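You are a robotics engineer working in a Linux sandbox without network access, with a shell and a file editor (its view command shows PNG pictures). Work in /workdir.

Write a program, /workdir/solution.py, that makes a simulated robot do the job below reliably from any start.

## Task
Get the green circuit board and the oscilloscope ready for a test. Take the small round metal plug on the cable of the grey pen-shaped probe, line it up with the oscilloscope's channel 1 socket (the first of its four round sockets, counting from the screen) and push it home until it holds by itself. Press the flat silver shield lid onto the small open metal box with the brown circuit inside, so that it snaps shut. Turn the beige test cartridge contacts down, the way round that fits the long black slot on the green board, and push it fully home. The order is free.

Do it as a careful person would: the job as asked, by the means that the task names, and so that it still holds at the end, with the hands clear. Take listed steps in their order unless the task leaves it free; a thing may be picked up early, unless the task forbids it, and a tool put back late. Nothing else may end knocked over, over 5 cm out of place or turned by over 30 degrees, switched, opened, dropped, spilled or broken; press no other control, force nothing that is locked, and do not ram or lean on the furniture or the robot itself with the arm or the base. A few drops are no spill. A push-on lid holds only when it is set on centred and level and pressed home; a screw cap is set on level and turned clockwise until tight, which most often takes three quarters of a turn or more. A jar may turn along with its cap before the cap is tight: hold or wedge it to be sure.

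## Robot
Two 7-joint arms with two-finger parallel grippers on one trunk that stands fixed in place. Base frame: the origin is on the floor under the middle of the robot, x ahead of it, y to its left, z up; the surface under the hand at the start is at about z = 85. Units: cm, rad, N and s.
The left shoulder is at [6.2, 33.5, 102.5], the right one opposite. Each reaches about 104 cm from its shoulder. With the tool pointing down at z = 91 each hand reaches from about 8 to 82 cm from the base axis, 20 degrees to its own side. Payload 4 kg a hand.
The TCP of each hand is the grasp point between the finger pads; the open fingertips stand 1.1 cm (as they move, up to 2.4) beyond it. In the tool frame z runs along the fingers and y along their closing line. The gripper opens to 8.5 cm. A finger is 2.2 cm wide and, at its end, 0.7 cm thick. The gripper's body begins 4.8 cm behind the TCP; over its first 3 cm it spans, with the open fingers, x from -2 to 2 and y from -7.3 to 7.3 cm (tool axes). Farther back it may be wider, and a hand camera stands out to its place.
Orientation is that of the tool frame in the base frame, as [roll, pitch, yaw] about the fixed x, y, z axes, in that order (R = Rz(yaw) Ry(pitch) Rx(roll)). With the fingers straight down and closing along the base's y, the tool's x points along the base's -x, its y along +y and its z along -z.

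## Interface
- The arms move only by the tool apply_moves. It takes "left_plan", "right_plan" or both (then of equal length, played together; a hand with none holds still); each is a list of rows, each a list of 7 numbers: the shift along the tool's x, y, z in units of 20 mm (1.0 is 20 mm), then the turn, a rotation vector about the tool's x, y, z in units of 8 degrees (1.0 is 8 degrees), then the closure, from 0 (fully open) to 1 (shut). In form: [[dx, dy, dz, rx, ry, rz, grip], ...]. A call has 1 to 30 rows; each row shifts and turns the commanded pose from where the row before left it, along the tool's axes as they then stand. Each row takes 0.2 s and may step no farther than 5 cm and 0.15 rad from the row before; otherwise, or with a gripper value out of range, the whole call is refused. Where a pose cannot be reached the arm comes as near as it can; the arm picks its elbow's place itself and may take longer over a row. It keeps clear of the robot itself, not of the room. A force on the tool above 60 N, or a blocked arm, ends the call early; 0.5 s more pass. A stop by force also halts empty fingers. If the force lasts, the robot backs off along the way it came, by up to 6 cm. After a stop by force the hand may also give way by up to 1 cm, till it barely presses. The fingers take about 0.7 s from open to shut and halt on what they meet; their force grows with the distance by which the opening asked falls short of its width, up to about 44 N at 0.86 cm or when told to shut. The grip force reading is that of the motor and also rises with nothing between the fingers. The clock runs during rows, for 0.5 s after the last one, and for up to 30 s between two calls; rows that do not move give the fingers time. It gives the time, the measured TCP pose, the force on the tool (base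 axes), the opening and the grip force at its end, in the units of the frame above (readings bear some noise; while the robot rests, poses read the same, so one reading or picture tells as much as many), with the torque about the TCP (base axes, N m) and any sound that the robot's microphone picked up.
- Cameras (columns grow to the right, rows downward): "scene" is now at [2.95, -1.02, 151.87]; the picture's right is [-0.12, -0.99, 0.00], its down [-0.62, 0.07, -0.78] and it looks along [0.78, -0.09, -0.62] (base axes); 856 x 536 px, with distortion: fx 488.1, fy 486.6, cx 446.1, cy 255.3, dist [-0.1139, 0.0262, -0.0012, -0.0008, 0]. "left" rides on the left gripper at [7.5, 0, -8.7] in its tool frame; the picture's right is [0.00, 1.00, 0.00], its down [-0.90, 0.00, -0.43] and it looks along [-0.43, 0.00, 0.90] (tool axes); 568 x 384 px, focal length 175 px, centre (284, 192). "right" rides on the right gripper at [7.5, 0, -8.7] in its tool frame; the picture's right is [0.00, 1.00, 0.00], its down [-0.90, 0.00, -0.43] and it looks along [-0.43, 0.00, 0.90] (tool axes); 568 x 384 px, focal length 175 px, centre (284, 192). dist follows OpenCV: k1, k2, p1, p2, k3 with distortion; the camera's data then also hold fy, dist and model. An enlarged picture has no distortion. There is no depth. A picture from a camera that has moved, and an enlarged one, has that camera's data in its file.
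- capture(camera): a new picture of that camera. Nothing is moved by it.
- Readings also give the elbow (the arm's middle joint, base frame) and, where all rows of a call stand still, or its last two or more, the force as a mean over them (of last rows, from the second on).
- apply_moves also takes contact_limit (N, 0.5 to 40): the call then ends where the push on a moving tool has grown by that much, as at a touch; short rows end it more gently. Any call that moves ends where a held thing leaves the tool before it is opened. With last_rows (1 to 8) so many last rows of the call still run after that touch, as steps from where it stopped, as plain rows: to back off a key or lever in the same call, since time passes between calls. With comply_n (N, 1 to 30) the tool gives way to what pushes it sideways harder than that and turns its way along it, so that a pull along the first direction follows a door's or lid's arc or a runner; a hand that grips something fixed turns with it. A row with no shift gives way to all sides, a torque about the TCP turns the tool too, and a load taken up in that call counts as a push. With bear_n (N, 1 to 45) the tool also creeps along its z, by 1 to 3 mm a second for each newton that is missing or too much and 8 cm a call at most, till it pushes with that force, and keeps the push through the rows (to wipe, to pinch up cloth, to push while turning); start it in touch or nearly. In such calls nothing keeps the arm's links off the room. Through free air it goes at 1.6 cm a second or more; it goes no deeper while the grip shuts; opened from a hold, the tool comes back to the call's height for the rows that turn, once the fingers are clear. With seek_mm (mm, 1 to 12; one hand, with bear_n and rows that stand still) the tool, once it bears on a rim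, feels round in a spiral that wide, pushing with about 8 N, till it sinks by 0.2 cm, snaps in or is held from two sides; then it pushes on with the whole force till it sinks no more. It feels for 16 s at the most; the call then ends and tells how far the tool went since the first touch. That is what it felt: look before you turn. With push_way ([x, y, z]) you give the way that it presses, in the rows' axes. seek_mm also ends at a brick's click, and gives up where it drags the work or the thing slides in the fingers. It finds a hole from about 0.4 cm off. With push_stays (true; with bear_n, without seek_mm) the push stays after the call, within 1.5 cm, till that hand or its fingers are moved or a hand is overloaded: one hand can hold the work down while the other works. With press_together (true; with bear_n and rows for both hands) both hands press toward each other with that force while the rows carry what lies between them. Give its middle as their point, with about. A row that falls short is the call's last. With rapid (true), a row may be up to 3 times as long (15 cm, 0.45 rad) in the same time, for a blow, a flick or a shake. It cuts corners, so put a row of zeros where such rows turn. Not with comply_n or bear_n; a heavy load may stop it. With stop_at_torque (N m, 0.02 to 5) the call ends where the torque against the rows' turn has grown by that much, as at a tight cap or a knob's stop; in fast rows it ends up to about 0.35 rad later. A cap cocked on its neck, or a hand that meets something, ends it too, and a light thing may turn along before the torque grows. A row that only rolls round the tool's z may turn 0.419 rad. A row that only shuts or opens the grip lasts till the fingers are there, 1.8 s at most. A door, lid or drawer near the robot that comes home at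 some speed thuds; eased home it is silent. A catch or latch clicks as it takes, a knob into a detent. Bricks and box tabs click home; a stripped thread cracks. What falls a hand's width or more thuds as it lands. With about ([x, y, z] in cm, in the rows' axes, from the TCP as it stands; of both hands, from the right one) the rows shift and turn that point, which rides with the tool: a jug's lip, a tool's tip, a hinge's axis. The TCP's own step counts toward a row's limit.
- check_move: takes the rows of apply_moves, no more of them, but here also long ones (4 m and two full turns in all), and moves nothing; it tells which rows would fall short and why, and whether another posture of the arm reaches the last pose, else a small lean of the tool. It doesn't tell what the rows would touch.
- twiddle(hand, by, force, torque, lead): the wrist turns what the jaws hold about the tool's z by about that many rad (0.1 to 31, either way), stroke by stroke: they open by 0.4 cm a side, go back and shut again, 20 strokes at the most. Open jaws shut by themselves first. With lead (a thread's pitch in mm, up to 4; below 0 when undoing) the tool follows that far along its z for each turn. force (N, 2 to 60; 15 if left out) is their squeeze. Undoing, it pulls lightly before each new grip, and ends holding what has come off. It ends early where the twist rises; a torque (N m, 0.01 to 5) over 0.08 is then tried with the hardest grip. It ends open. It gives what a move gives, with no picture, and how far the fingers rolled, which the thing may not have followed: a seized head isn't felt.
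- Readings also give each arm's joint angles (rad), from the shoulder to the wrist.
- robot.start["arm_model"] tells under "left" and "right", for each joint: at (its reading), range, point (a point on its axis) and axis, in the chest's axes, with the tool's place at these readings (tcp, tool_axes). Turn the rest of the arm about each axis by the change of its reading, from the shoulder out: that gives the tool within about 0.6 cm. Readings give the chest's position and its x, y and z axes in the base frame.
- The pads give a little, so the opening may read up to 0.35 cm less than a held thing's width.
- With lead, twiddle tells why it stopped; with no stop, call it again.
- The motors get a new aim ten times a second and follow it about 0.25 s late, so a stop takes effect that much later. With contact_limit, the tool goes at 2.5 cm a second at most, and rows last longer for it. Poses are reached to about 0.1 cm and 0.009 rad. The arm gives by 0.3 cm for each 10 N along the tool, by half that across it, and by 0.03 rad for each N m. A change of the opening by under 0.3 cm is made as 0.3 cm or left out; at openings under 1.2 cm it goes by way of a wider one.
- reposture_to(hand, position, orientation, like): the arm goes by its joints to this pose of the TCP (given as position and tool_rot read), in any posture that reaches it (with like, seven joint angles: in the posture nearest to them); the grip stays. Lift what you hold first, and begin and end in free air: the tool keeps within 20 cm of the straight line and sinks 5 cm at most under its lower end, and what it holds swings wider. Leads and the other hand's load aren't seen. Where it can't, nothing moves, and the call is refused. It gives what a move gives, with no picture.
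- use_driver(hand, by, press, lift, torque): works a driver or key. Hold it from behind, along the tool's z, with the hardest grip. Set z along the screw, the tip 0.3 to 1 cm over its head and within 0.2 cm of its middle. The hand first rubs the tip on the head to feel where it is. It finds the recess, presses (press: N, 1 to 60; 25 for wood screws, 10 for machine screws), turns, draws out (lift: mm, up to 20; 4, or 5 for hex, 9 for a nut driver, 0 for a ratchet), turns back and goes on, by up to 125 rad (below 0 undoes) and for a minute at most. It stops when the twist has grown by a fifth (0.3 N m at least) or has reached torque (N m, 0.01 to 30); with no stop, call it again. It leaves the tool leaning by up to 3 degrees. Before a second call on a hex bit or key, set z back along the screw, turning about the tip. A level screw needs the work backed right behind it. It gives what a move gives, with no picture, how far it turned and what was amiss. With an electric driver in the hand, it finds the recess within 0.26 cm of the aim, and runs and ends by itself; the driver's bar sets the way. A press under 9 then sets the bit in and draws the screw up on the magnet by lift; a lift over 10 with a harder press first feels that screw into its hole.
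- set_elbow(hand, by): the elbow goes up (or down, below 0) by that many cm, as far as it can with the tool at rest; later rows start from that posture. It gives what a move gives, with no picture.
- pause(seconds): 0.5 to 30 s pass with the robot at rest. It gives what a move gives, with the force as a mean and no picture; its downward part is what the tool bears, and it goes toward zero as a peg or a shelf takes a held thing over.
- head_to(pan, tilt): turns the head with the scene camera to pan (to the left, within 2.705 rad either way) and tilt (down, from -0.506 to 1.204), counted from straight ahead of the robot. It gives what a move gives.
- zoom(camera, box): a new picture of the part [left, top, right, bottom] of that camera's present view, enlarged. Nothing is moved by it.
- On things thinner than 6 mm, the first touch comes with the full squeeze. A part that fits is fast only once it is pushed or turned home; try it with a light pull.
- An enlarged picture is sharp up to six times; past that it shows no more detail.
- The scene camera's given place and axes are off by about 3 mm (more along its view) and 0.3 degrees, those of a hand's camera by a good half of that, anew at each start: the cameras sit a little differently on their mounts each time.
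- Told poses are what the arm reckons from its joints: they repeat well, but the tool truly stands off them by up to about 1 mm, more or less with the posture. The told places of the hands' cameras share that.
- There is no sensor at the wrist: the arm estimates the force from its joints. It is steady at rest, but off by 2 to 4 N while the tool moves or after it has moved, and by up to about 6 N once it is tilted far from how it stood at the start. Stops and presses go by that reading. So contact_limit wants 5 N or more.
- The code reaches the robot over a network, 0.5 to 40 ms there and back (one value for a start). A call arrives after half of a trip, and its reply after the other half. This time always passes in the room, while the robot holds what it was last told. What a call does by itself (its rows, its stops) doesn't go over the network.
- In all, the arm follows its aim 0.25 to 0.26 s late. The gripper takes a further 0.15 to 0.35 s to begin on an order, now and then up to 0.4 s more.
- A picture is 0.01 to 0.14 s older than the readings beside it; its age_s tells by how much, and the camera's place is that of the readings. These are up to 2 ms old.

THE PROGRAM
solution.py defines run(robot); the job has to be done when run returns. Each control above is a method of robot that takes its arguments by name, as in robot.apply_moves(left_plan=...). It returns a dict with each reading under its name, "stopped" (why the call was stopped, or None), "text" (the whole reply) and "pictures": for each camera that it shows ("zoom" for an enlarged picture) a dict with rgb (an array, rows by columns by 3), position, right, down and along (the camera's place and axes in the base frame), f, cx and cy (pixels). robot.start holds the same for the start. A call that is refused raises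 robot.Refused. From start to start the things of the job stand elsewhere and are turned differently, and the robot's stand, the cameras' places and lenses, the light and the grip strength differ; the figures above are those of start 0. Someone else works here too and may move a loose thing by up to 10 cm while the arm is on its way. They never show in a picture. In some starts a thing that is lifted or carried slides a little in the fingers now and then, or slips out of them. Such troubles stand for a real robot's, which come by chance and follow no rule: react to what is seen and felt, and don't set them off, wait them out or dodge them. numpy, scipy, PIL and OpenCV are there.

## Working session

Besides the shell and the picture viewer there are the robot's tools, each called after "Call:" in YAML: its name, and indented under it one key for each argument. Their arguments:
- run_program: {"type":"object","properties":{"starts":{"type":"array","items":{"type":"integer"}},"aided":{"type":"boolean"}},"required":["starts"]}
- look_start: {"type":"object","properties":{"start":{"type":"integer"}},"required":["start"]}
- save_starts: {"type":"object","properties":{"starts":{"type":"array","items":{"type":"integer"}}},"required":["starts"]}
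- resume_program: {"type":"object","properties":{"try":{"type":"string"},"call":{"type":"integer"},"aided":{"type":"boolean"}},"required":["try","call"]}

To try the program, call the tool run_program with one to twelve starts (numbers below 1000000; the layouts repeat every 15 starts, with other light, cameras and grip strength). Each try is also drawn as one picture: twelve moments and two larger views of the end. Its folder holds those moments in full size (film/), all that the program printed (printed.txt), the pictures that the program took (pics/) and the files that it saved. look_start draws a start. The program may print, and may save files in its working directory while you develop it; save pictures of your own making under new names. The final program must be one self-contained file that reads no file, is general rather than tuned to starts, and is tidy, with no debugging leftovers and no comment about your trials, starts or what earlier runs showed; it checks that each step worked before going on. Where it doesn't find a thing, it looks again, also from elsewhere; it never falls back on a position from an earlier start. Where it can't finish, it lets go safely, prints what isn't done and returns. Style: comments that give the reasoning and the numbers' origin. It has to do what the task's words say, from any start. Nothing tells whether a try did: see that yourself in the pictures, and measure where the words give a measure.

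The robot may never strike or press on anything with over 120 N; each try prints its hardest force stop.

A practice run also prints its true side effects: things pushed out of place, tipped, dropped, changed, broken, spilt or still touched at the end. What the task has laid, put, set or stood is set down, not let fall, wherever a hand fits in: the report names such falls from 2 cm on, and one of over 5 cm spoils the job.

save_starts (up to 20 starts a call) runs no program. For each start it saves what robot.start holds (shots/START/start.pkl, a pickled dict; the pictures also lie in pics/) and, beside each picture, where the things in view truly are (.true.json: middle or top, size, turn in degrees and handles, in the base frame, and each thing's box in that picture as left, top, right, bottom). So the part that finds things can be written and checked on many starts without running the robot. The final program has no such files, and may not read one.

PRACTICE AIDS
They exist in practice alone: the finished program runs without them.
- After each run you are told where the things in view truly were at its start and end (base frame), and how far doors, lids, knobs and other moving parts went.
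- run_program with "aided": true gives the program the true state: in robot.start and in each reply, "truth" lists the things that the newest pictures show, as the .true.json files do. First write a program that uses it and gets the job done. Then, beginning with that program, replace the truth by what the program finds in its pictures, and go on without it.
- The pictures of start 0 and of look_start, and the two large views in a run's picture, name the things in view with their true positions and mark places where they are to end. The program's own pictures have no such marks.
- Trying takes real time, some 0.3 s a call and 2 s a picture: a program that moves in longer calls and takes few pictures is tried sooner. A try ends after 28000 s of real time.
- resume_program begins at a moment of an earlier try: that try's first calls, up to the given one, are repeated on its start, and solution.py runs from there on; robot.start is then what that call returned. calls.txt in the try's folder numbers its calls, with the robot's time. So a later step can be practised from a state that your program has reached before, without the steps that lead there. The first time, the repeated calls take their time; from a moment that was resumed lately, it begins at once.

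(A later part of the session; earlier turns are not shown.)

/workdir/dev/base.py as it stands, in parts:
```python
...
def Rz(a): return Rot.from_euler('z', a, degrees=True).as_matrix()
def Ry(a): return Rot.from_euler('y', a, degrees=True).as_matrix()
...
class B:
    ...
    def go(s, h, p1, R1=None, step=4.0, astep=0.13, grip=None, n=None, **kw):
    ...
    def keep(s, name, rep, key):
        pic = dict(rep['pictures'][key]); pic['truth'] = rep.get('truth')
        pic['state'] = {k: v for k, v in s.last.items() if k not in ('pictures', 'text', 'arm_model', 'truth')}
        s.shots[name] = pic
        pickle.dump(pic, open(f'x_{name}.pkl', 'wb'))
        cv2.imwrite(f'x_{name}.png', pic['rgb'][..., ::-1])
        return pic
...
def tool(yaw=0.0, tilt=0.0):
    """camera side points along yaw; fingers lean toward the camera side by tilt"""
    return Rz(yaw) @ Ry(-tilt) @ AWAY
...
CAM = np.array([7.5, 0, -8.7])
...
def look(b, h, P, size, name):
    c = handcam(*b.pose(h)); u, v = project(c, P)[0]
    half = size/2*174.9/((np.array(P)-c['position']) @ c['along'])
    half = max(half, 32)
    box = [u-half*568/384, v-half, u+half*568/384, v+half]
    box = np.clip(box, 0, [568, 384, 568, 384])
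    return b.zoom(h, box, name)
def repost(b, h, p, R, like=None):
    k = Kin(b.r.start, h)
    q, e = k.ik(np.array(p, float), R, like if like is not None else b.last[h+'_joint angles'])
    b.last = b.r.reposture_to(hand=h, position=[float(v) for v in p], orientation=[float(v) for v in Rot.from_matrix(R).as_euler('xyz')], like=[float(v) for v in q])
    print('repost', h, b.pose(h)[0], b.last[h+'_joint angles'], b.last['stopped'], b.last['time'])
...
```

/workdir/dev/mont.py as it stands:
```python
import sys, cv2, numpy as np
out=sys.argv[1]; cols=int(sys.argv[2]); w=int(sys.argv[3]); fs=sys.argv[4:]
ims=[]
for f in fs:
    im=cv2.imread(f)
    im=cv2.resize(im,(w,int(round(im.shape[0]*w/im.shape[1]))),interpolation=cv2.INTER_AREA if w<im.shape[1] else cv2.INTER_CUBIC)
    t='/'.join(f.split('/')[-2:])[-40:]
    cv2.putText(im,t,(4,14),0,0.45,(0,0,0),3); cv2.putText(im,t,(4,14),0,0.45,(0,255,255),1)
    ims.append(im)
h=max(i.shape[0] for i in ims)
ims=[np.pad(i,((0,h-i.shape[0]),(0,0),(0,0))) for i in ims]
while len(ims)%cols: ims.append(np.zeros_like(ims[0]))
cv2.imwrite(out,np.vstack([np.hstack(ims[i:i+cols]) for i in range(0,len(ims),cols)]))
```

View /workdir/view/m.png

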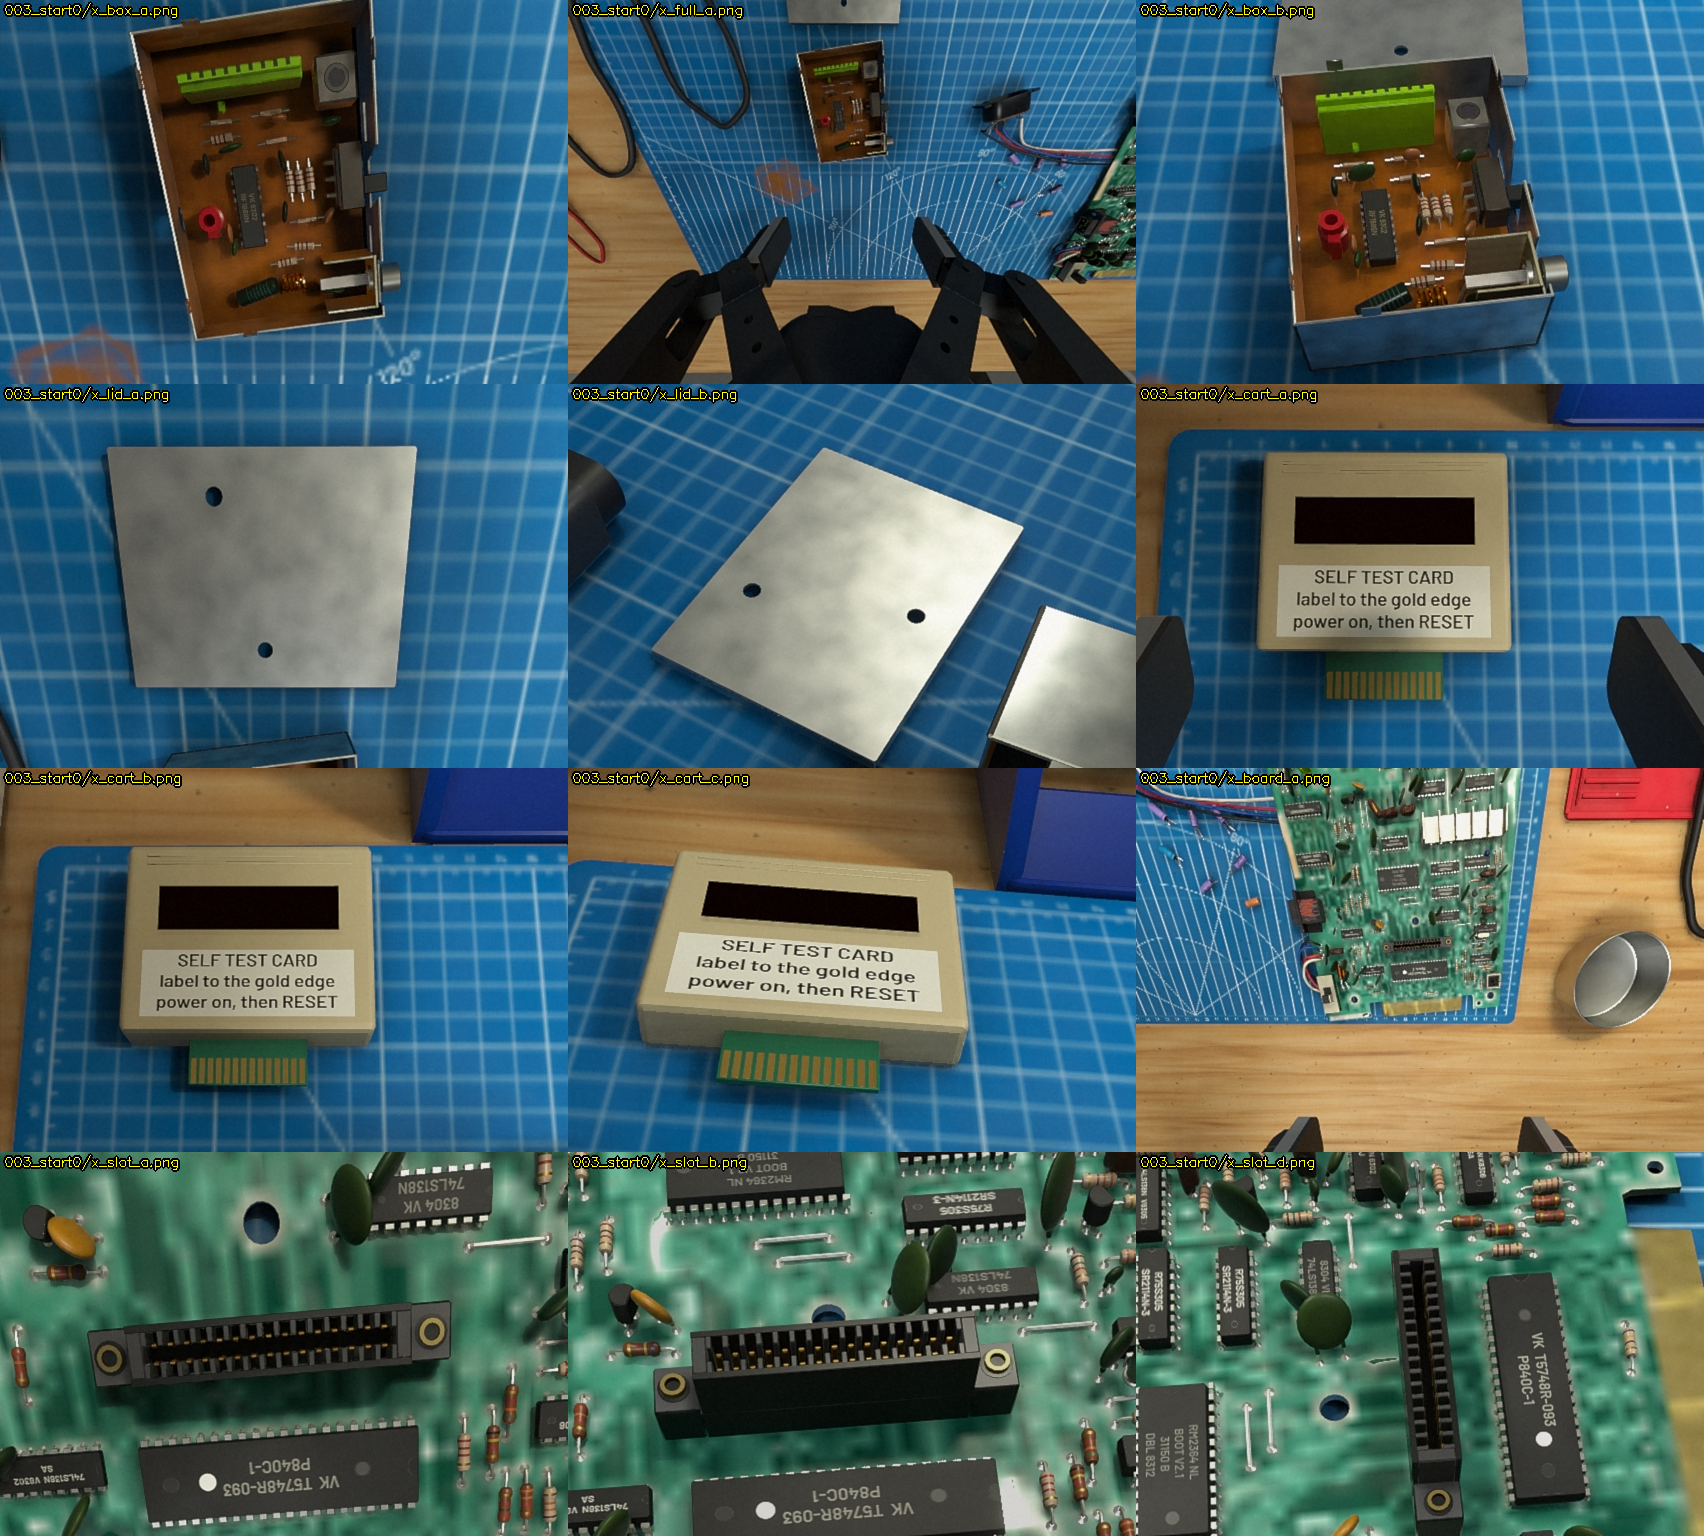

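```bash
cd /workdir; R=runs/003_start0; python3 dev/mont.py view/m.png 3 568 $R/x_plug_a.png $R/x_plug_b.png $R/x_plug_c.png $R/x_sock_a.png $R/x_full_b.png $R/x_sock_b.png $R/x_sock_c.png $R/x_sock_d.png $R/film/10*.png
```

```text
(no output)
```

View /workdir/view/m.png

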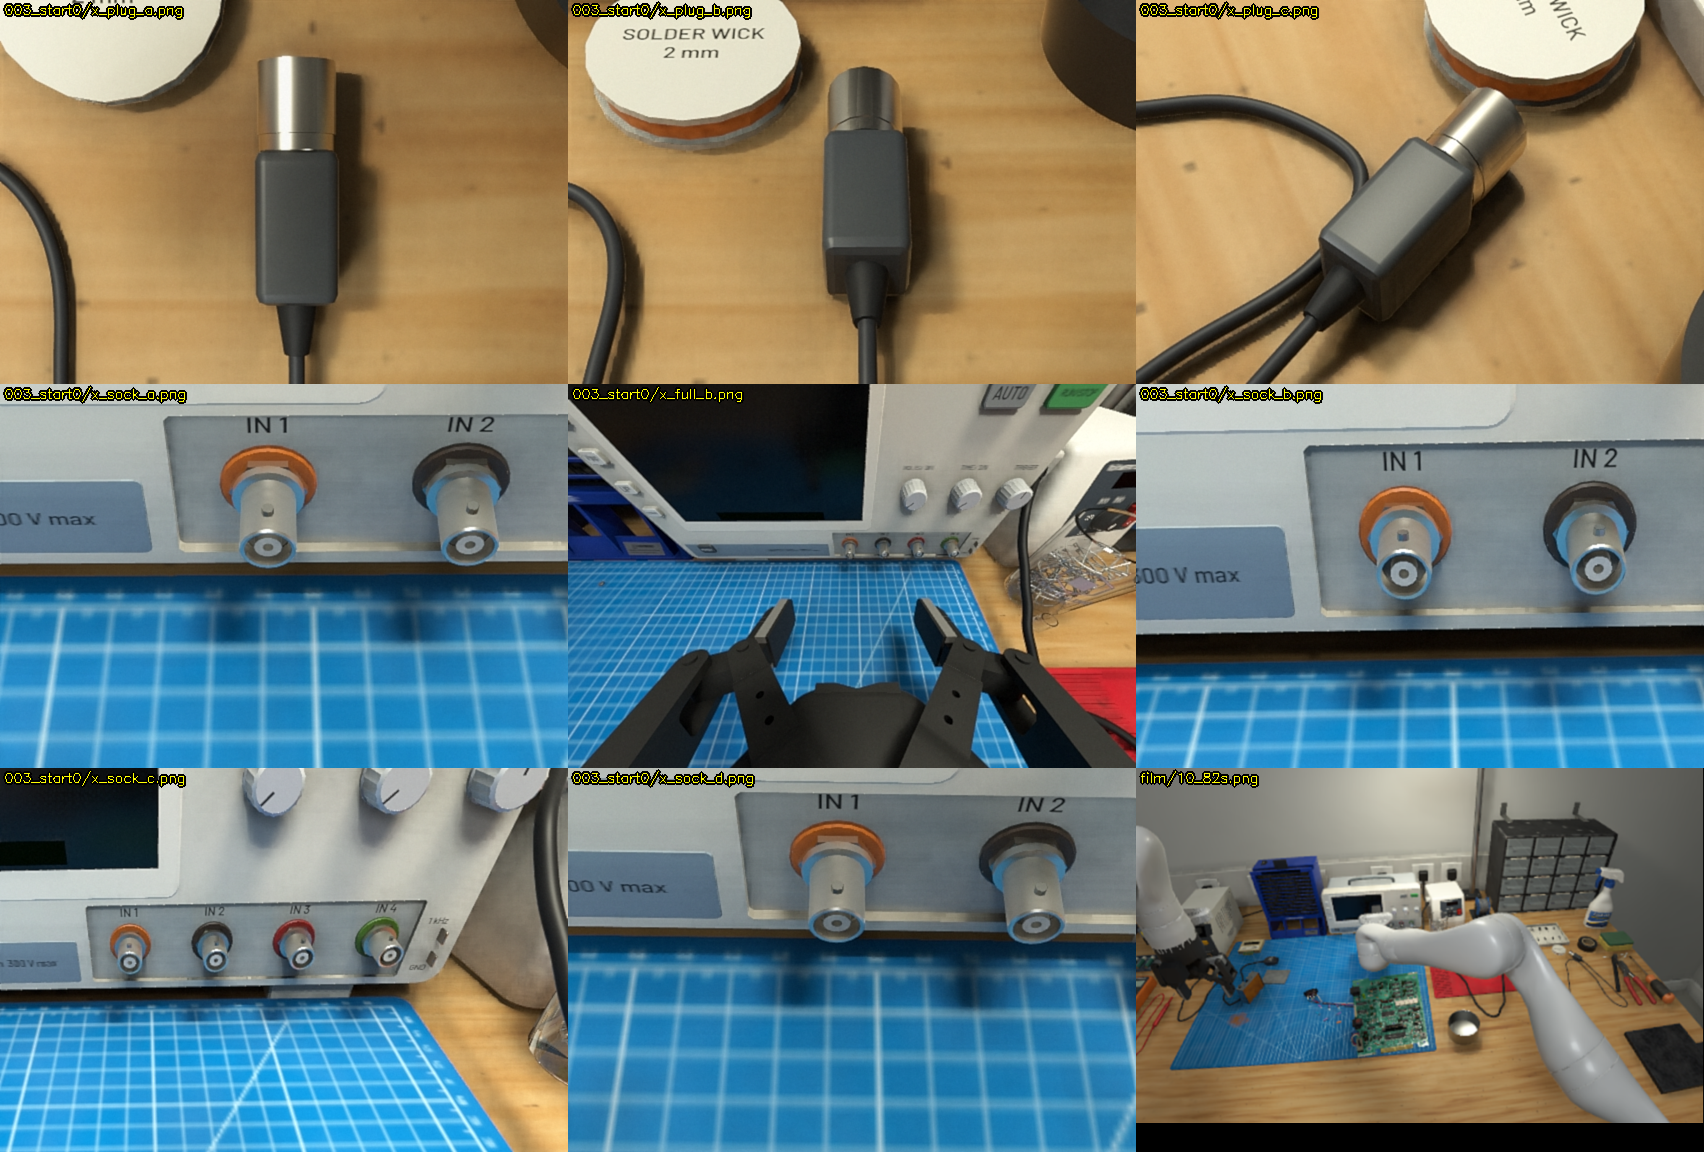

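```bash
cd /workdir; cat > dev/t.py <<'EOF'
exec(open('dev/base.py').read())
rows=[]
for s in range(15):
    st=pickle.load(open(f'shots/{s}/start.pkl','rb'))
    o=''
    for h in ['left','right']:
        c=st['pictures'][h]; p=np.array(st[h+'_position']); R=Rot.from_euler('xyz',st[h+'_tool_rot']).as_matrix()
        o+=f" {h} {R.T@(c['position']-p)} {R.T@c['along']} f {c['f']} {c['cx']} {c['cy']} {c.get('dist')}"
    c=st['pictures']['scene']
    print(s,o,'| scene',c['position'],c['f'],st['head pan, tilt'], st['left_position'], st['right_position'])
    im=st['pictures']['right']['rgb'][200:300,150:420]
    rows.append(cv2.resize(im,None,fx=2,fy=2,interpolation=cv2.INTER_CUBIC)[...,::-1])
cv2.imwrite('view/m.png',np.vstack([np.hstack(rows[i:i+3]) for i in range(0,15,3)]))
import glob
for f in sorted(glob.glob('runs/003_start0/x_*.pkl'))[:8]:
    c=pickle.load(open(f,'rb')); st=c['state']; h='left'
    p=np.array(st[h+'_position']); R=Rot.from_euler('xyz',st[h+'_tool_rot']).as_matrix()
    print(f,R.T@(c['position']-p),R.T@c['along'],R.T@c['right'],c['f'],c['cx'],c['cy'],c['age_s'])
EOF
python3 dev/t.py
```

```text
0  left [ 7.57  -0.101 -8.69 ] [-0.431 -0.001  0.902] f 174.9 284.0 192.0 None right [ 7.423  0.012 -8.755] [-0.429 -0.     0.903] f 174.9 284.0 192.0 None | scene [  2.95  -1.02 151.87] 488.1 [-0.119, 0.668] [32.89, 18.31, 125.1] [35.85, -11.34, 122.72]
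1  left [ 7.65   0.009 -8.7  ] [-0.429  0.     0.904] f 174.9 284.0 192.0 None right [ 7.44  -0.049 -8.73 ] [-0.43   0.     0.903] f 174.9 284.0 192.0 None | scene [  3.13  -0.28 152.19] 467.5 [-0.033, 0.632] [33.26, 17.58, 122.69] [35.79, -11.58, 122.72]
2  left [ 7.393  0.054 -8.685] [-0.429  0.     0.903] f 174.9 284.0 192.0 None right [ 7.59  0.01 -8.74] [-0.429 -0.     0.903] f 174.9 284.0 192.0 None | scene [  2.34  -1.73 150.87] 451.5 [-0.215, 0.787] [32.92, 18.23, 122.75] [34.94, -13.92, 125.21]
3  left [ 7.61   0.098 -8.69 ] [-0.429 -0.002  0.903] f 174.9 284.0 192.0 None right [ 7.5   -0.081 -8.73 ] [-0.429 -0.001  0.903] f 174.9 284.0 192.0 None | scene [  2.89   0.   151.57] 393.7 [0.0, 0.702] [34.02, 16.03, 125.81] [35.66, -11.98, 122.69]
4  left [ 7.413  0.082 -8.705] [-0.428  0.002  0.904] f 174.9 284.0 192.0 None right [ 7.57   0.018 -8.75 ] [-0.428  0.002  0.904] f 174.9 284.0 192.0 None | scene [  3.19  -0.23 152.35] 397.0 [-0.026, 0.613] [32.24, 19.28, 124.84] [35.07, -13.56, 122.7]
5  left [ 7.553  0.126 -8.705] [-0.43  -0.     0.903] f 174.9 284.0 192.0 None right [ 7.563 -0.048 -8.715] [-0.431  0.001  0.902] f 174.9 284.0 192.0 None | scene [  3.05  -1.48 152.28] 484.3 [-0.169, 0.621] [31.91, 19.88, 125.75] [36.59, -8.82, 122.71]
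6  left [ 7.39   0.048 -8.7  ] [-0.432 -0.     0.902] f 174.9 284.0 192.0 None right [ 7.577  0.012 -8.735] [-0.432  0.002  0.902] f 174.9 284.0 192.0 None | scene [  3.06  -0.03 151.99] 418.1 [-0.003, 0.654] [32.61, 18.79, 122.71] [37.16, -5.47, 122.67]
7  left [ 7.54  -0.132 -8.68 ] [-0.43  -0.     0.903] f 174.9 284.0 192.0 None right [ 7.47   0.051 -8.72 ] [-0.43  -0.     0.903] f 174.9 284.0 192.0 None | scene [  2.86  -0.99 151.64] 395.8 [-0.115, 0.695] [31.68, 20.28, 122.71] [36.25, -9.86, 122.72]
8  left [ 7.49  -0.119 -8.7  ] [-0.43  -0.001  0.903] f 174.9 284.0 192.0 None right [ 7.44   0.058 -8.75 ] [-0.429 -0.001  0.903] f 174.9 284.0 192.0 None | scene [  2.53  -0.92 150.98] 394.5 [-0.113, 0.773] [34.79, 14.33, 122.72] [34.88, -14.07, 122.68]
9  left [ 7.54   0.132 -8.71 ] [-0.432 -0.003  0.902] f 174.9 284.0 192.0 None right [ 7.57  -0.053 -8.73 ] [-0.431 -0.001  0.902] f 174.9 284.0 192.0 None | scene [  2.92   0.15 151.66] 452.4 [0.017, 0.691] [34.26, 15.57, 122.72] [36.22, -10.11, 122.7]
10  left [ 7.65  -0.036 -8.7  ] [-0.428 -0.     0.904] f 174.9 284.0 192.0 None right [ 7.43  -0.067 -8.75 ] [-0.428 -0.001  0.904] f 174.9 284.0 192.0 None | scene [  2.87   1.26 151.75] 437.0 [0.147, 0.682] [30.48, 22.02, 122.7] [37.42, -3.96, 122.67]
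11  left [ 7.41  -0.099 -8.7  ] [-0.429 -0.002  0.903] f 174.9 284.0 192.0 None right [ 7.49   0.089 -8.73 ] [-0.43  -0.002  0.903] f 174.9 284.0 192.0 None | scene [  3.12  -1.52 152.51] 415.0 [-0.173, 0.595] [30.82, 21.56, 122.7] [37.0, -6.79, 125.43]
12  left [ 7.605  0.109 -8.728] [-0.431 -0.     0.902] f 174.9 284.0 192.0 None right [ 7.51  -0.087 -8.73 ] [-0.432 -0.     0.902] f 174.9 284.0 192.0 None | scene [  3.37  -0.81 153.02] 424.3 [-0.089, 0.538] [31.14, 21.16, 125.75] [36.12, -10.45, 122.7]
13  left [ 7.37   0.043 -8.7  ] [-0.43  -0.001  0.903] f 174.9 284.0 192.0 None right [ 7.58   0.022 -8.74 ] [-0.431 -0.001  0.902] f 174.9 284.0 192.0 None | scene [  2.44  -0.72 150.76] 424.7 [-0.089, 0.799] [32.0, 19.72, 122.68] [36.6, -8.68, 125.0]
14  left [ 7.45 -0.11 -8.7 ] [-0.431 -0.001  0.902] f 174.9 284.0 192.0 None right [ 7.47   0.063 -8.74 ] [-0.431 -0.001  0.903] f 174.9 284.0 192.0 None | scene [  3.28  -1.29 152.87] 469.8 [-0.145, 0.553] [33.08, 17.9, 122.71] [37.16, -5.85, 122.7]
runs/003_start0/x_board_a.pkl [ 7.458  0.114 -8.706] [-0.431  0.001  0.902] [ 0.     1.    -0.001] 281.5 284.8 308.9 0.035
runs/003_start0/x_box_a.pkl [ 7.446  0.088 -8.707] [-0.431  0.001  0.903] [-0.     1.    -0.001] 489.5 285.4 420.0 0.024
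runs/003_start0/x_box_a2.pkl [ 7.435  0.116 -8.711] [-0.431  0.     0.903] [ 0.  1. -0.] 555.1 282.4 453.8 0.026
runs/003_start0/x_box_b.pkl [ 7.443  0.096 -8.745] [-0.43   0.     0.903] [ 0.  1. -0.] 658.1 282.1 376.3 0.048
runs/003_start0/x_box_c.pkl [ 7.413 -0.048 -8.715] [-0.431  0.001  0.902] [-0.     1.    -0.001] 479.9 279.9 422.4 0.029
runs/003_start0/x_box_d.pkl [ 7.39  -0.047 -8.73 ] [-0.431  0.     0.903] [0. 1. 0.] 752.8 288.3 65.1 0.028
runs/003_start0/x_box_e.pkl [ 7.605  0.049 -8.72 ] [-0.429  0.001  0.903] [-0.     1.    -0.001] 754.8 281.8 64.7 0.039
runs/003_start0/x_box_f.pkl [ 7.459  0.095 -8.672] [-0.43   0.002  0.903] [ 0.001  1.    -0.002] 758.5 286.2 66.3 0.019
```

View /workdir/view/m.png

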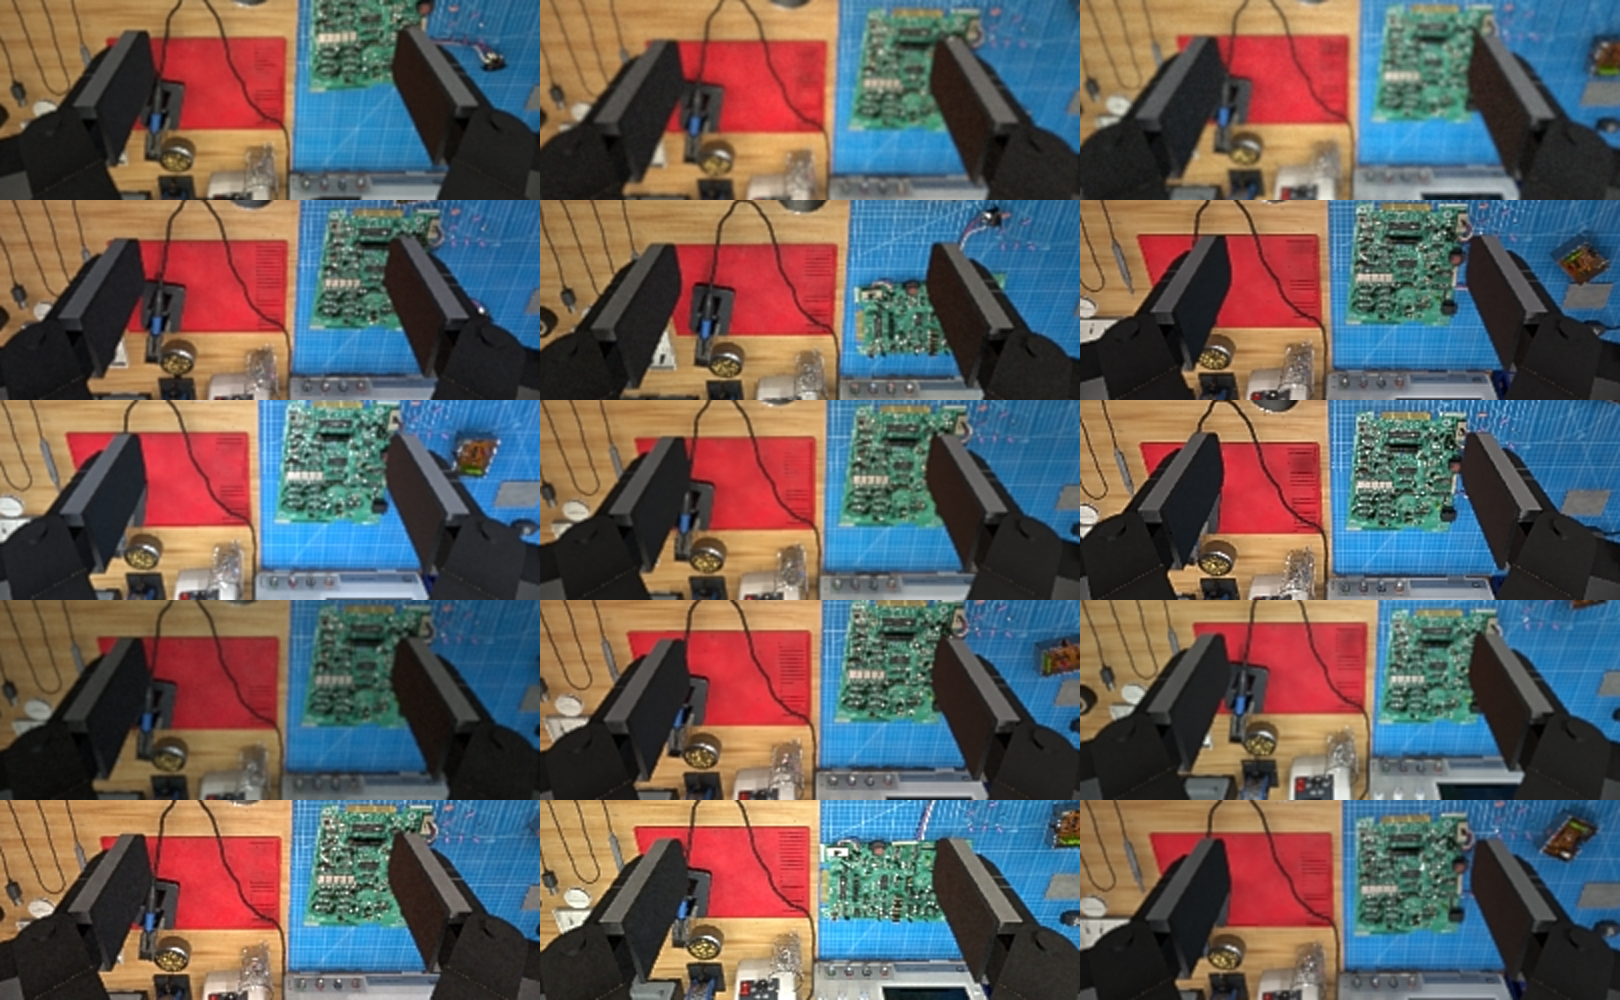

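```bash
cd /workdir; cat > dev/t.py <<'EOF'
exec(open('dev/base.py').read())
import glob
M=np.array([[0,1,0],[-0.9025,0,-0.4307],[-0.4307,0,0.9025]]).T
for f in sorted(glob.glob('runs/003_start0/x_*.pkl'),key=os.path.getmtime):
    c=pickle.load(open(f,'rb')); st=c['state']; h='right' if ('plug' in f or 'sock' in f or 'full_b' in f) else 'left'
    p=np.array(st[h+'_position']); R=Rot.from_euler('xyz',st[h+'_tool_rot']).as_matrix()
    Rc=np.array([c['right'],c['down'],c['along']]).T
    print(f[16:28],h,p,c['position']-p-R@CAM,np.degrees(Rot.from_matrix(Rc@(R@M).T).as_rotvec()),np.degrees(Rot.from_matrix((R@M).T@Rc).as_rotvec()),c['f'],c['age_s'],c['rgb'].shape)
EOF
python3 dev/t.py
```

```text
x_box_a.pkl left [57.11 36.98 92.33] [-0.054 -0.089  0.008] [-0.061 -0.011 -0.023] [0.011 0.045 0.047] 489.5 0.024 (384, 568, 3)
x_full_a.pkl left [57.11 36.98 92.33] [-0.074 -0.079 -0.022] [-0.057  0.008 -0.02 ] [-0.009  0.043  0.042] 174.9 0.03 (384, 568, 3)
x_box_b.pkl left [55.99 37.   87.9 ] [-0.071 -0.096 -0.015] [-0.012 -0.017  0.009] [ 0.017  0.008 -0.013] 658.1 0.048 (384, 568, 3)
x_box_a2.pkl left [57.04 37.03 94.32] [-0.065 -0.116  0.01 ] [-0.011 -0.012  0.006] [ 0.012  0.013 -0.   ] 555.1 0.026 (384, 568, 3)
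x_box_c.pkl left [64.43 29.48 92.19] [-0.047 -0.087  0.015] [-0.039 -0.056 -0.015] [-0.039  0.044  0.038] 479.9 0.029 (384, 568, 3)
x_box_d.pkl left [64.6  40.98 94.63] [-0.047 -0.11   0.03 ] [0.013 0.006 0.01 ] [ 0.013 -0.001 -0.012] 752.8 0.028 (384, 568, 3)
x_box_e.pkl left [64.51 32.98 94.69] [-0.049 -0.105  0.02 ] [-0.101  0.04  -0.013] [0.101 0.03  0.029] 754.8 0.039 (384, 568, 3)
x_box_f.pkl left [68.45 37.   94.72] [-0.041 -0.095 -0.027] [-0.097 -0.069  0.036] [0.069 0.103 0.009] 758.5 0.019 (384, 568, 3)
x_lid_a.pkl left [65.13 36.97 91.74] [-0.083 -0.079  0.005] [-0.021  0.007 -0.006] [-0.007  0.016  0.015] 516.8 0.018 (384, 568, 3)
x_lid_b.pkl left [67.73 45.36 86.77] [-0.08  -0.08  -0.008] [-0.073 -0.006  0.042] [ 0.067  0.011 -0.051] 699.8 0.022 (384, 568, 3)
x_cart_a.pkl left [84.46 48.53 92.25] [-0.049 -0.111 -0.003] [-0.003  0.069 -0.036] [-0.069  0.008  0.035] 599.8 0.037 (384, 568, 3)
x_cart_b.pkl left [78.02 47.98 89.04] [-0.058 -0.073 -0.014] [-0.061 -0.045  0.018] [ 0.044  0.057 -0.028] 525.8 0.046 (384, 568, 3)
x_cart_c.pkl left [78.02 48.26 88.7 ] [-0.076 -0.198 -0.005] [ 0.039 -0.179 -0.167] [0.168 0.094 0.156] 807.9 0.027 (384, 568, 3)
x_board_a.pk left [ 44.09   2.39 104.45] [-0.043 -0.114  0.005] [-0.067  0.007  0.02 ] [-0.007  0.069  0.011] 281.5 0.035 (384, 568, 3)
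x_slot_a.pkl left [43.99  2.46 92.53] [-0.043 -0.111 -0.022] [0.028 0.009 0.005] [-0.009 -0.023 -0.017] 799.8 0.017 (384, 568, 3)
x_slot_b.pkl left [41.69  2.59 87.23] [-0.132 -0.104 -0.006] [-0.028 -0.087  0.011] [ 0.087  0.024 -0.017] 864.1 0.035 (384, 568, 3)
x_slot_c.pkl left [51.4   9.97 92.44] [-0.045 -0.097 -0.005] [-0.07   0.059  0.057] [ 0.07   0.078 -0.026] 692.6 0.022 (384, 568, 3)
x_slot_d.pkl left [51.56 12.35 87.82] [-0.059 -0.063  0.004] [-0.131  0.021  0.106] [ 0.131 -0.007 -0.107] 776.3 0.047 (384, 568, 3)
x_plug_a.pkl right [ 67.22 -54.06  90.88] [0.034 0.022 0.03 ] [-0.036 -0.046  0.055] [ 0.046  0.041 -0.052] 864.1 0.031 (384, 568, 3)
x_plug_b.pkl right [ 63.18 -54.09  86.67] [ 0.041 -0.     0.027] [0.038 0.008 0.086] [-0.009 -0.076 -0.056] 879.4 0.046 (384, 568, 3)
x_plug_c.pkl right [ 66.77 -64.56  87.16] [0.072 0.014 0.054] [-0.047  0.044  0.109] [-0.06  -0.049 -0.1  ] 842.1 0.023 (384, 568, 3)
x_sock_a.pkl right [82.56  5.48 90.39] [ 0.064 -0.008  0.022] [-0.053  0.001  0.01 ] [-0.     0.038 -0.038] 1017.9 0.027 (384, 568, 3)
x_full_b.pkl right [82.56  5.48 90.39] [ 0.054 -0.008  0.022] [-0.057  0.009  0.022] [-0.008  0.034 -0.05 ] 174.9 0.024 (384, 568, 3)
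x_sock_b.pkl right [78.83  5.11 87.51] [0.053 0.023 0.044] [-0.012  0.045 -0.004] [-0.044  0.012 -0.005] 1046.0 0.022 (384, 568, 3)
x_sock_c.pkl right [78.83  5.11 87.51] [0.053 0.023 0.044] [-0.002  0.061 -0.007] [-0.061  0.007  0.004] 463.3 0.019 (384, 568, 3)
x_sock_d.pkl right [84.2   5.66 89.09] [0.035 0.029 0.009] [-0.002 -0.062  0.03 ] [ 0.062 -0.013 -0.027] 872.5 0.034 (384, 568, 3)
```

```bash
cd /workdir
cat >> dev/base.py <<'EOF'
HULL = np.array([[sx*1.1, sy*5.0, 1.1] for sx in (-1, 1) for sy in (-1, 1)] + [[sx*2, sy*7.3, -4.8] for sx in (-1, 1) for sy in (-1, 1)] + [[sx*4.5, sy*3, -12] for sx in (-1, 1) for sy in (-1, 1)] + [[9.5, 0, -7]])
def view(b, h, P, yaw, tilt, dist, off, size, name, floor=89.5):
    R = tool(yaw, tilt); d = R @ np.array([-np.sin(np.radians(off)), 0, np.cos(np.radians(off))])
    while True:
        p = np.array(P) - d*dist - R @ CAM
        if (HULL @ R.T + p)[:, 2].min() > floor: break
        dist += 0.5
    b.go(h, p, R)
    return look(b, h, P, size, name)
EOF
cat > dev/e3.py <<'EOF'
def calib(b, h, P):
    for i, (yaw, tilt, dz) in enumerate([(0, 0, 0), (50, 0, 0), (100, 0, 0), (-50, 0, 0), (-100, 0, 0), (0, 0, 8), (0, 25, 0), (0, 45, 0)]):
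        b.go(h, np.array(P)+[0, 0, dz], tool(yaw, tilt))
        r = b.r.capture(camera=h); 
        if i == 0: print([k for k in r])
        b.keep(f'cal_{h}_{i}', r, h)
def run(robot):
    b = B(robot)
    repost(b, 'left', [50, 35, 105], tool(0, 0), [0, .4, 0, 1.7, 0, 1.0, 0])
    repost(b, 'right', [50, -40, 110], tool(0, 0), [0, .4, 0, 1.7, 0, 1.0, 0])
    calib(b, 'left', [58, 28, 95])
    box = [64.5, 37, 87]
    for i, (yaw, tilt, off) in enumerate([(0, 0, 0), (0, 0, 35), (0, 35, 0), (90, 0, 0), (90, 0, 35), (-90, 0, 35), (-90, 0, 0), (-90, 35, 0), (70, 30, 0)]):
        view(b, 'left', box, yaw, tilt, 15, off, 9.5, f'box{i}')
    lid = [72.7, 37, 85.5]
    for i, (yaw, tilt, off) in enumerate([(0, 0, 0), (0, 0, 30), (0, 45, 0), (-60, 45, 0)]):
        view(b, 'left', lid, yaw, tilt, 15, off, 9, f'lid{i}')
    cart = [87.2, 48, 86.5]
    for i, (yaw, tilt, off) in enumerate([(0, 35, 30), (0, 35, 0), (0, 55, 0), (35, 50, 0)]):
        view(b, 'left', cart, yaw, tilt, 16, off, 9.5, f'cart{i}', floor=88.5)
    b.go('left', [60, 30, 105], tool(0, 0))
    slot = [51.5, 2.5, 87.2]
    for i, (yaw, tilt, off) in enumerate([(0, 0, 0), (0, 35, 0), (0, 0, 35), (-90, 0, 0), (-90, 30, 0)]):
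        view(b, 'left', slot, yaw, tilt, 14, off, 7, f'slot{i}')
    b.go('left', [50, 45, 105], tool(0, 0))
    b.go('right', [50, 0, 105], tool(0, 0))
    calib(b, 'right', [52, 8, 95])
    b.go('right', [60, 0, 105], tool(0, 50))
    sock = [89.5, 5.4, 88.5]
    for i, (yaw, tilt, off, d) in enumerate([(0, 50, 25, 16), (0, 50, 10, 16), (0, 55, -5, 20), (20, 50, 10, 16)]):
        view(b, 'right', sock, yaw, tilt, d, off, 6, f'sock{i}', floor=87)
        look(b, 'right', [89.5, .5, 88.5], 10, f'sockw{i}')
    b.go('right', [60, 0, 110], tool(0, 45))
    b.go('right', [60, -50, 110], tool(0, 30))
    plug = [71.3, -54, 85.7]
    for i, (yaw, tilt, off) in enumerate([(0, 20, 20), (0, 45, 35), (0, 40, 0), (30, 35, 0), (-30, 35, 0)]):
        view(b, 'right', plug, yaw, tilt, 15, off, 7, f'plug{i}', floor=88)
EOF
cat dev/base.py dev/e3.py > solution.py
```

```text
(no output)
```

Call:
run_program:
  starts: [0]

```text
start 0: the program ran to its end; ended at 141 s after 106 calls; force stops 0; side effects: none; picture: runs/004_start0/film.png
truly, at the start (base frame, cm): probe plug middle [71.3, -54.0, 85.7], turned -90.0 degrees; oscilloscope middle [96.7, 7.8, 94.3], turned -90.0 degrees; modulator box middle [64.5, 37.0, 86.4], turned -173.0 degrees; circuit board middle [57.8, 4.2, 86.3], turned -84.0 degrees; scrap tin middle [48.5, -14.0, 87.0], turned -90.0 degrees; reset button middle [48.4, -4.1, 86.7], slid to -0.0 (shut 0.0, open 0.2); board power switch middle [47.0, 10.9, 87.3], slid to 0.0 (shut 0.0, open 0.5)
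truly, at the end (base frame, cm): probe plug middle [71.3, -54.0, 85.7], turned -90.0 degrees; oscilloscope middle [96.7, 7.8, 94.3], turned -90.0 degrees; modulator box middle [64.5, 37.0, 86.4], turned -173.0 degrees; circuit board middle [57.8, 4.2, 86.3], turned -84.0 degrees; probe cable middle [58.8, -47.8, 85.2]; oscilloscope probe middle [67.6, -41.0, 85.5], turned 0.0 degrees; flux brush middle [59.8, -61.0, 86.0], turned 0.0 degrees; solder wick spool middle [75.0, -50.5, 85.4], turned -90.0 degrees; cotton swab middle [67.4, -66.6, 85.2], turned -71.0 degrees; insulating tape middle [76.0, -61.0, 85.9], turned -90.0 degrees; pliers middle [58.1, -67.3, 85.8], turned 0.0 degrees; new capacitor middle [80.1, -48.4, 85.5], turned -171.0 degrees; new capacitor middle [80.1, -45.6, 85.5], turned 171.0 degrees; new capacitor middle [80.2, -50.8, 85.5], turned 162.0 degrees; cotton swab middle [68.8, -67.0, 85.2], turned -78.0 degrees; new capacitor middle [80.2, -43.3, 85.5], turned -162.0 degrees
truly, parts that move: reset button slides from 0 (shut) to 2 (open) mm: -0 at the start, -0 to -0 on the way, -0 at the end; board power switch slides from 0 (shut) to 5 (open) mm: 0 at the start, 0 to 0 on the way, 0 at the end; channel switch slides from 0 (shut) to 4 (open) mm: -0 at the start, -0 to -0 on the way, -0 at the end; output button slides from 0 (shut) to 2 (open) mm: -0 at the start, -0 to -0 on the way, -0 at the end; voltage dial turns from 0 (shut) to 270 (open) degrees: 0 at the start, 0 to 0 on the way, 0 at the end; power supply switch turns from 0 (shut) to 24 (open) degrees: -0 at the start, -0 to -0 on the way, -0 at the end; meter dial turns from 0 (shut) to 270 (open) degrees: 0 at the start, 0 to 0 on the way, 0 at the end; extractor switch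 turns from 0 (shut) to 24 (open) degrees: -0 at the start, -0 to -0 on the way, -0 at the end
44, 1.642, -0.744] el [29.4, -13.71, 131.6]
right to [52  8 95] at [52.04  8.02 95.06] rot err 0.09 F [-1.2, 0.4, -1.7] open 8.53 q [0.925, 0.614, 0.059, 1.408, 0.393, 0.871, -1.098] el [21.02, -13.91, 136.9]
right to [52  8 95] at [51.98  7.96 94.92] rot err 0.25 F [-0.8, 0.4, -1.7] open 8.53 q [1.346, 0.627, 0.48, 1.691, 0.75, 0.555, -1.599] el [12.11, -8.89, 136.41]
right to [ 60   0 105] at [ 59.9    0.08 105.17] rot err 0.12 F [-2.5, 1.9, -2.6] open 8.53 q [1.175, 0.452, 0.499, 1.679, 0.789, 0.529, -1.375] el [13.8, -16.0, 140.22]
right to [84.582  5.4   91.663] at [84.61  5.28 91.68] rot err 0.27 F [-1.7, 1.2, -3.0] open 8.53 q [0.686, 1.091, 0.223, 0.827, 0.562, 0.576, -1.031] el [35.3, -9.81, 121.78]
right to [81.059  5.4   89.419] at [81.01  5.35 89.34] rot err 0.19 F [-2.3, 1.0, -2.2] open 8.53 q [0.777, 1.047, 0.325, 1.03, 0.599, 0.452, -1.171] el [32.5, -7.8, 123.41]
right to [72.839  5.4   88.616] at [72.96  5.36 88.63] rot err 0.31 F [-2.5, 0.5, -3.7] open 8.53 q [1.108, 1.014, 0.7, 1.41, 0.654, 0.197, -1.506] el [22.69, -1.09, 124.3]
right to [81.568  2.513 89.419] at [81.47  2.74 89.48] rot err 0.28 F [-3.5, 1.3, -2.7] open 8.53 q [0.457, 0.944, -0.037, 1.23, 0.883, 0.148, -0.935] el [36.79, -18.49, 127.21]
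right to [ 60   0 110] at [ 60.13  -0.16 110.07] rot err 0.21 F [-2.7, 0.4, -2.7] open 8.53 q [0.799, 0.389, 0.012, 1.485, 0.756, 0.808, -1.194] el [17.49, -21.9, 141.4]
right to [ 60 -50 110] at [ 59.82 -49.81 110.14] rot err 0.29 F [-1.4, 1.3, -1.9] open 8.53 q [-0.379, 0.262, 0.049, 1.508, -0.278, 0.902, 0.541] el [15.99, -37.51, 143.1]
right to [ 67.228 -54.     89.96 ] at [ 67.2  -53.99  89.89] rot err 0.25 F [-1.8, 0.6, -1.7] open 8.53 q [-0.363, 0.71, 0.058, 1.372, -0.253, 0.757, 0.56] el [31.51, -43.3, 134.41]
right to [ 69.37  -54.     90.002] at [ 69.37 -53.97  89.95] rot err 0.17 F [-2.6, 1.1, -1.6] open 8.53 q [-0.824, 0.747, -0.552, 1.752, -0.457, 0.01, 0.993] el [24.8, -54.19, 133.6]
right to [ 57.97  -54.     89.918] at [ 57.93 -54.03  89.86] rot err 0.10 F [-2.4, 0.9, -3.3] open 8.53 q [-1.049, 0.611, -0.663, 2.012, -0.408, 0.017, 0.998] el [17.3, -53.98, 137.19]
right to [ 60.863 -60.026  89.835] at [ 60.92 -60.03  89.95] rot err 0.17 F [-1.7, 1.2, -0.8] open 8.53 q [-1.079, 0.826, -0.616, 1.454, -0.19, 0.74, 1.333] el [19.91, -60.4, 131.3]
right to [ 60.863 -47.974  89.835] at [ 60.82 -48.06  89.72] rot err 0.44 F [-0.7, 0.3, -2.0] open 8.53 q [0.206, 0.529, 0.508, 1.983, -0.429, 0.106, 0.059] el [27.2, -29.21, 138.71]
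```

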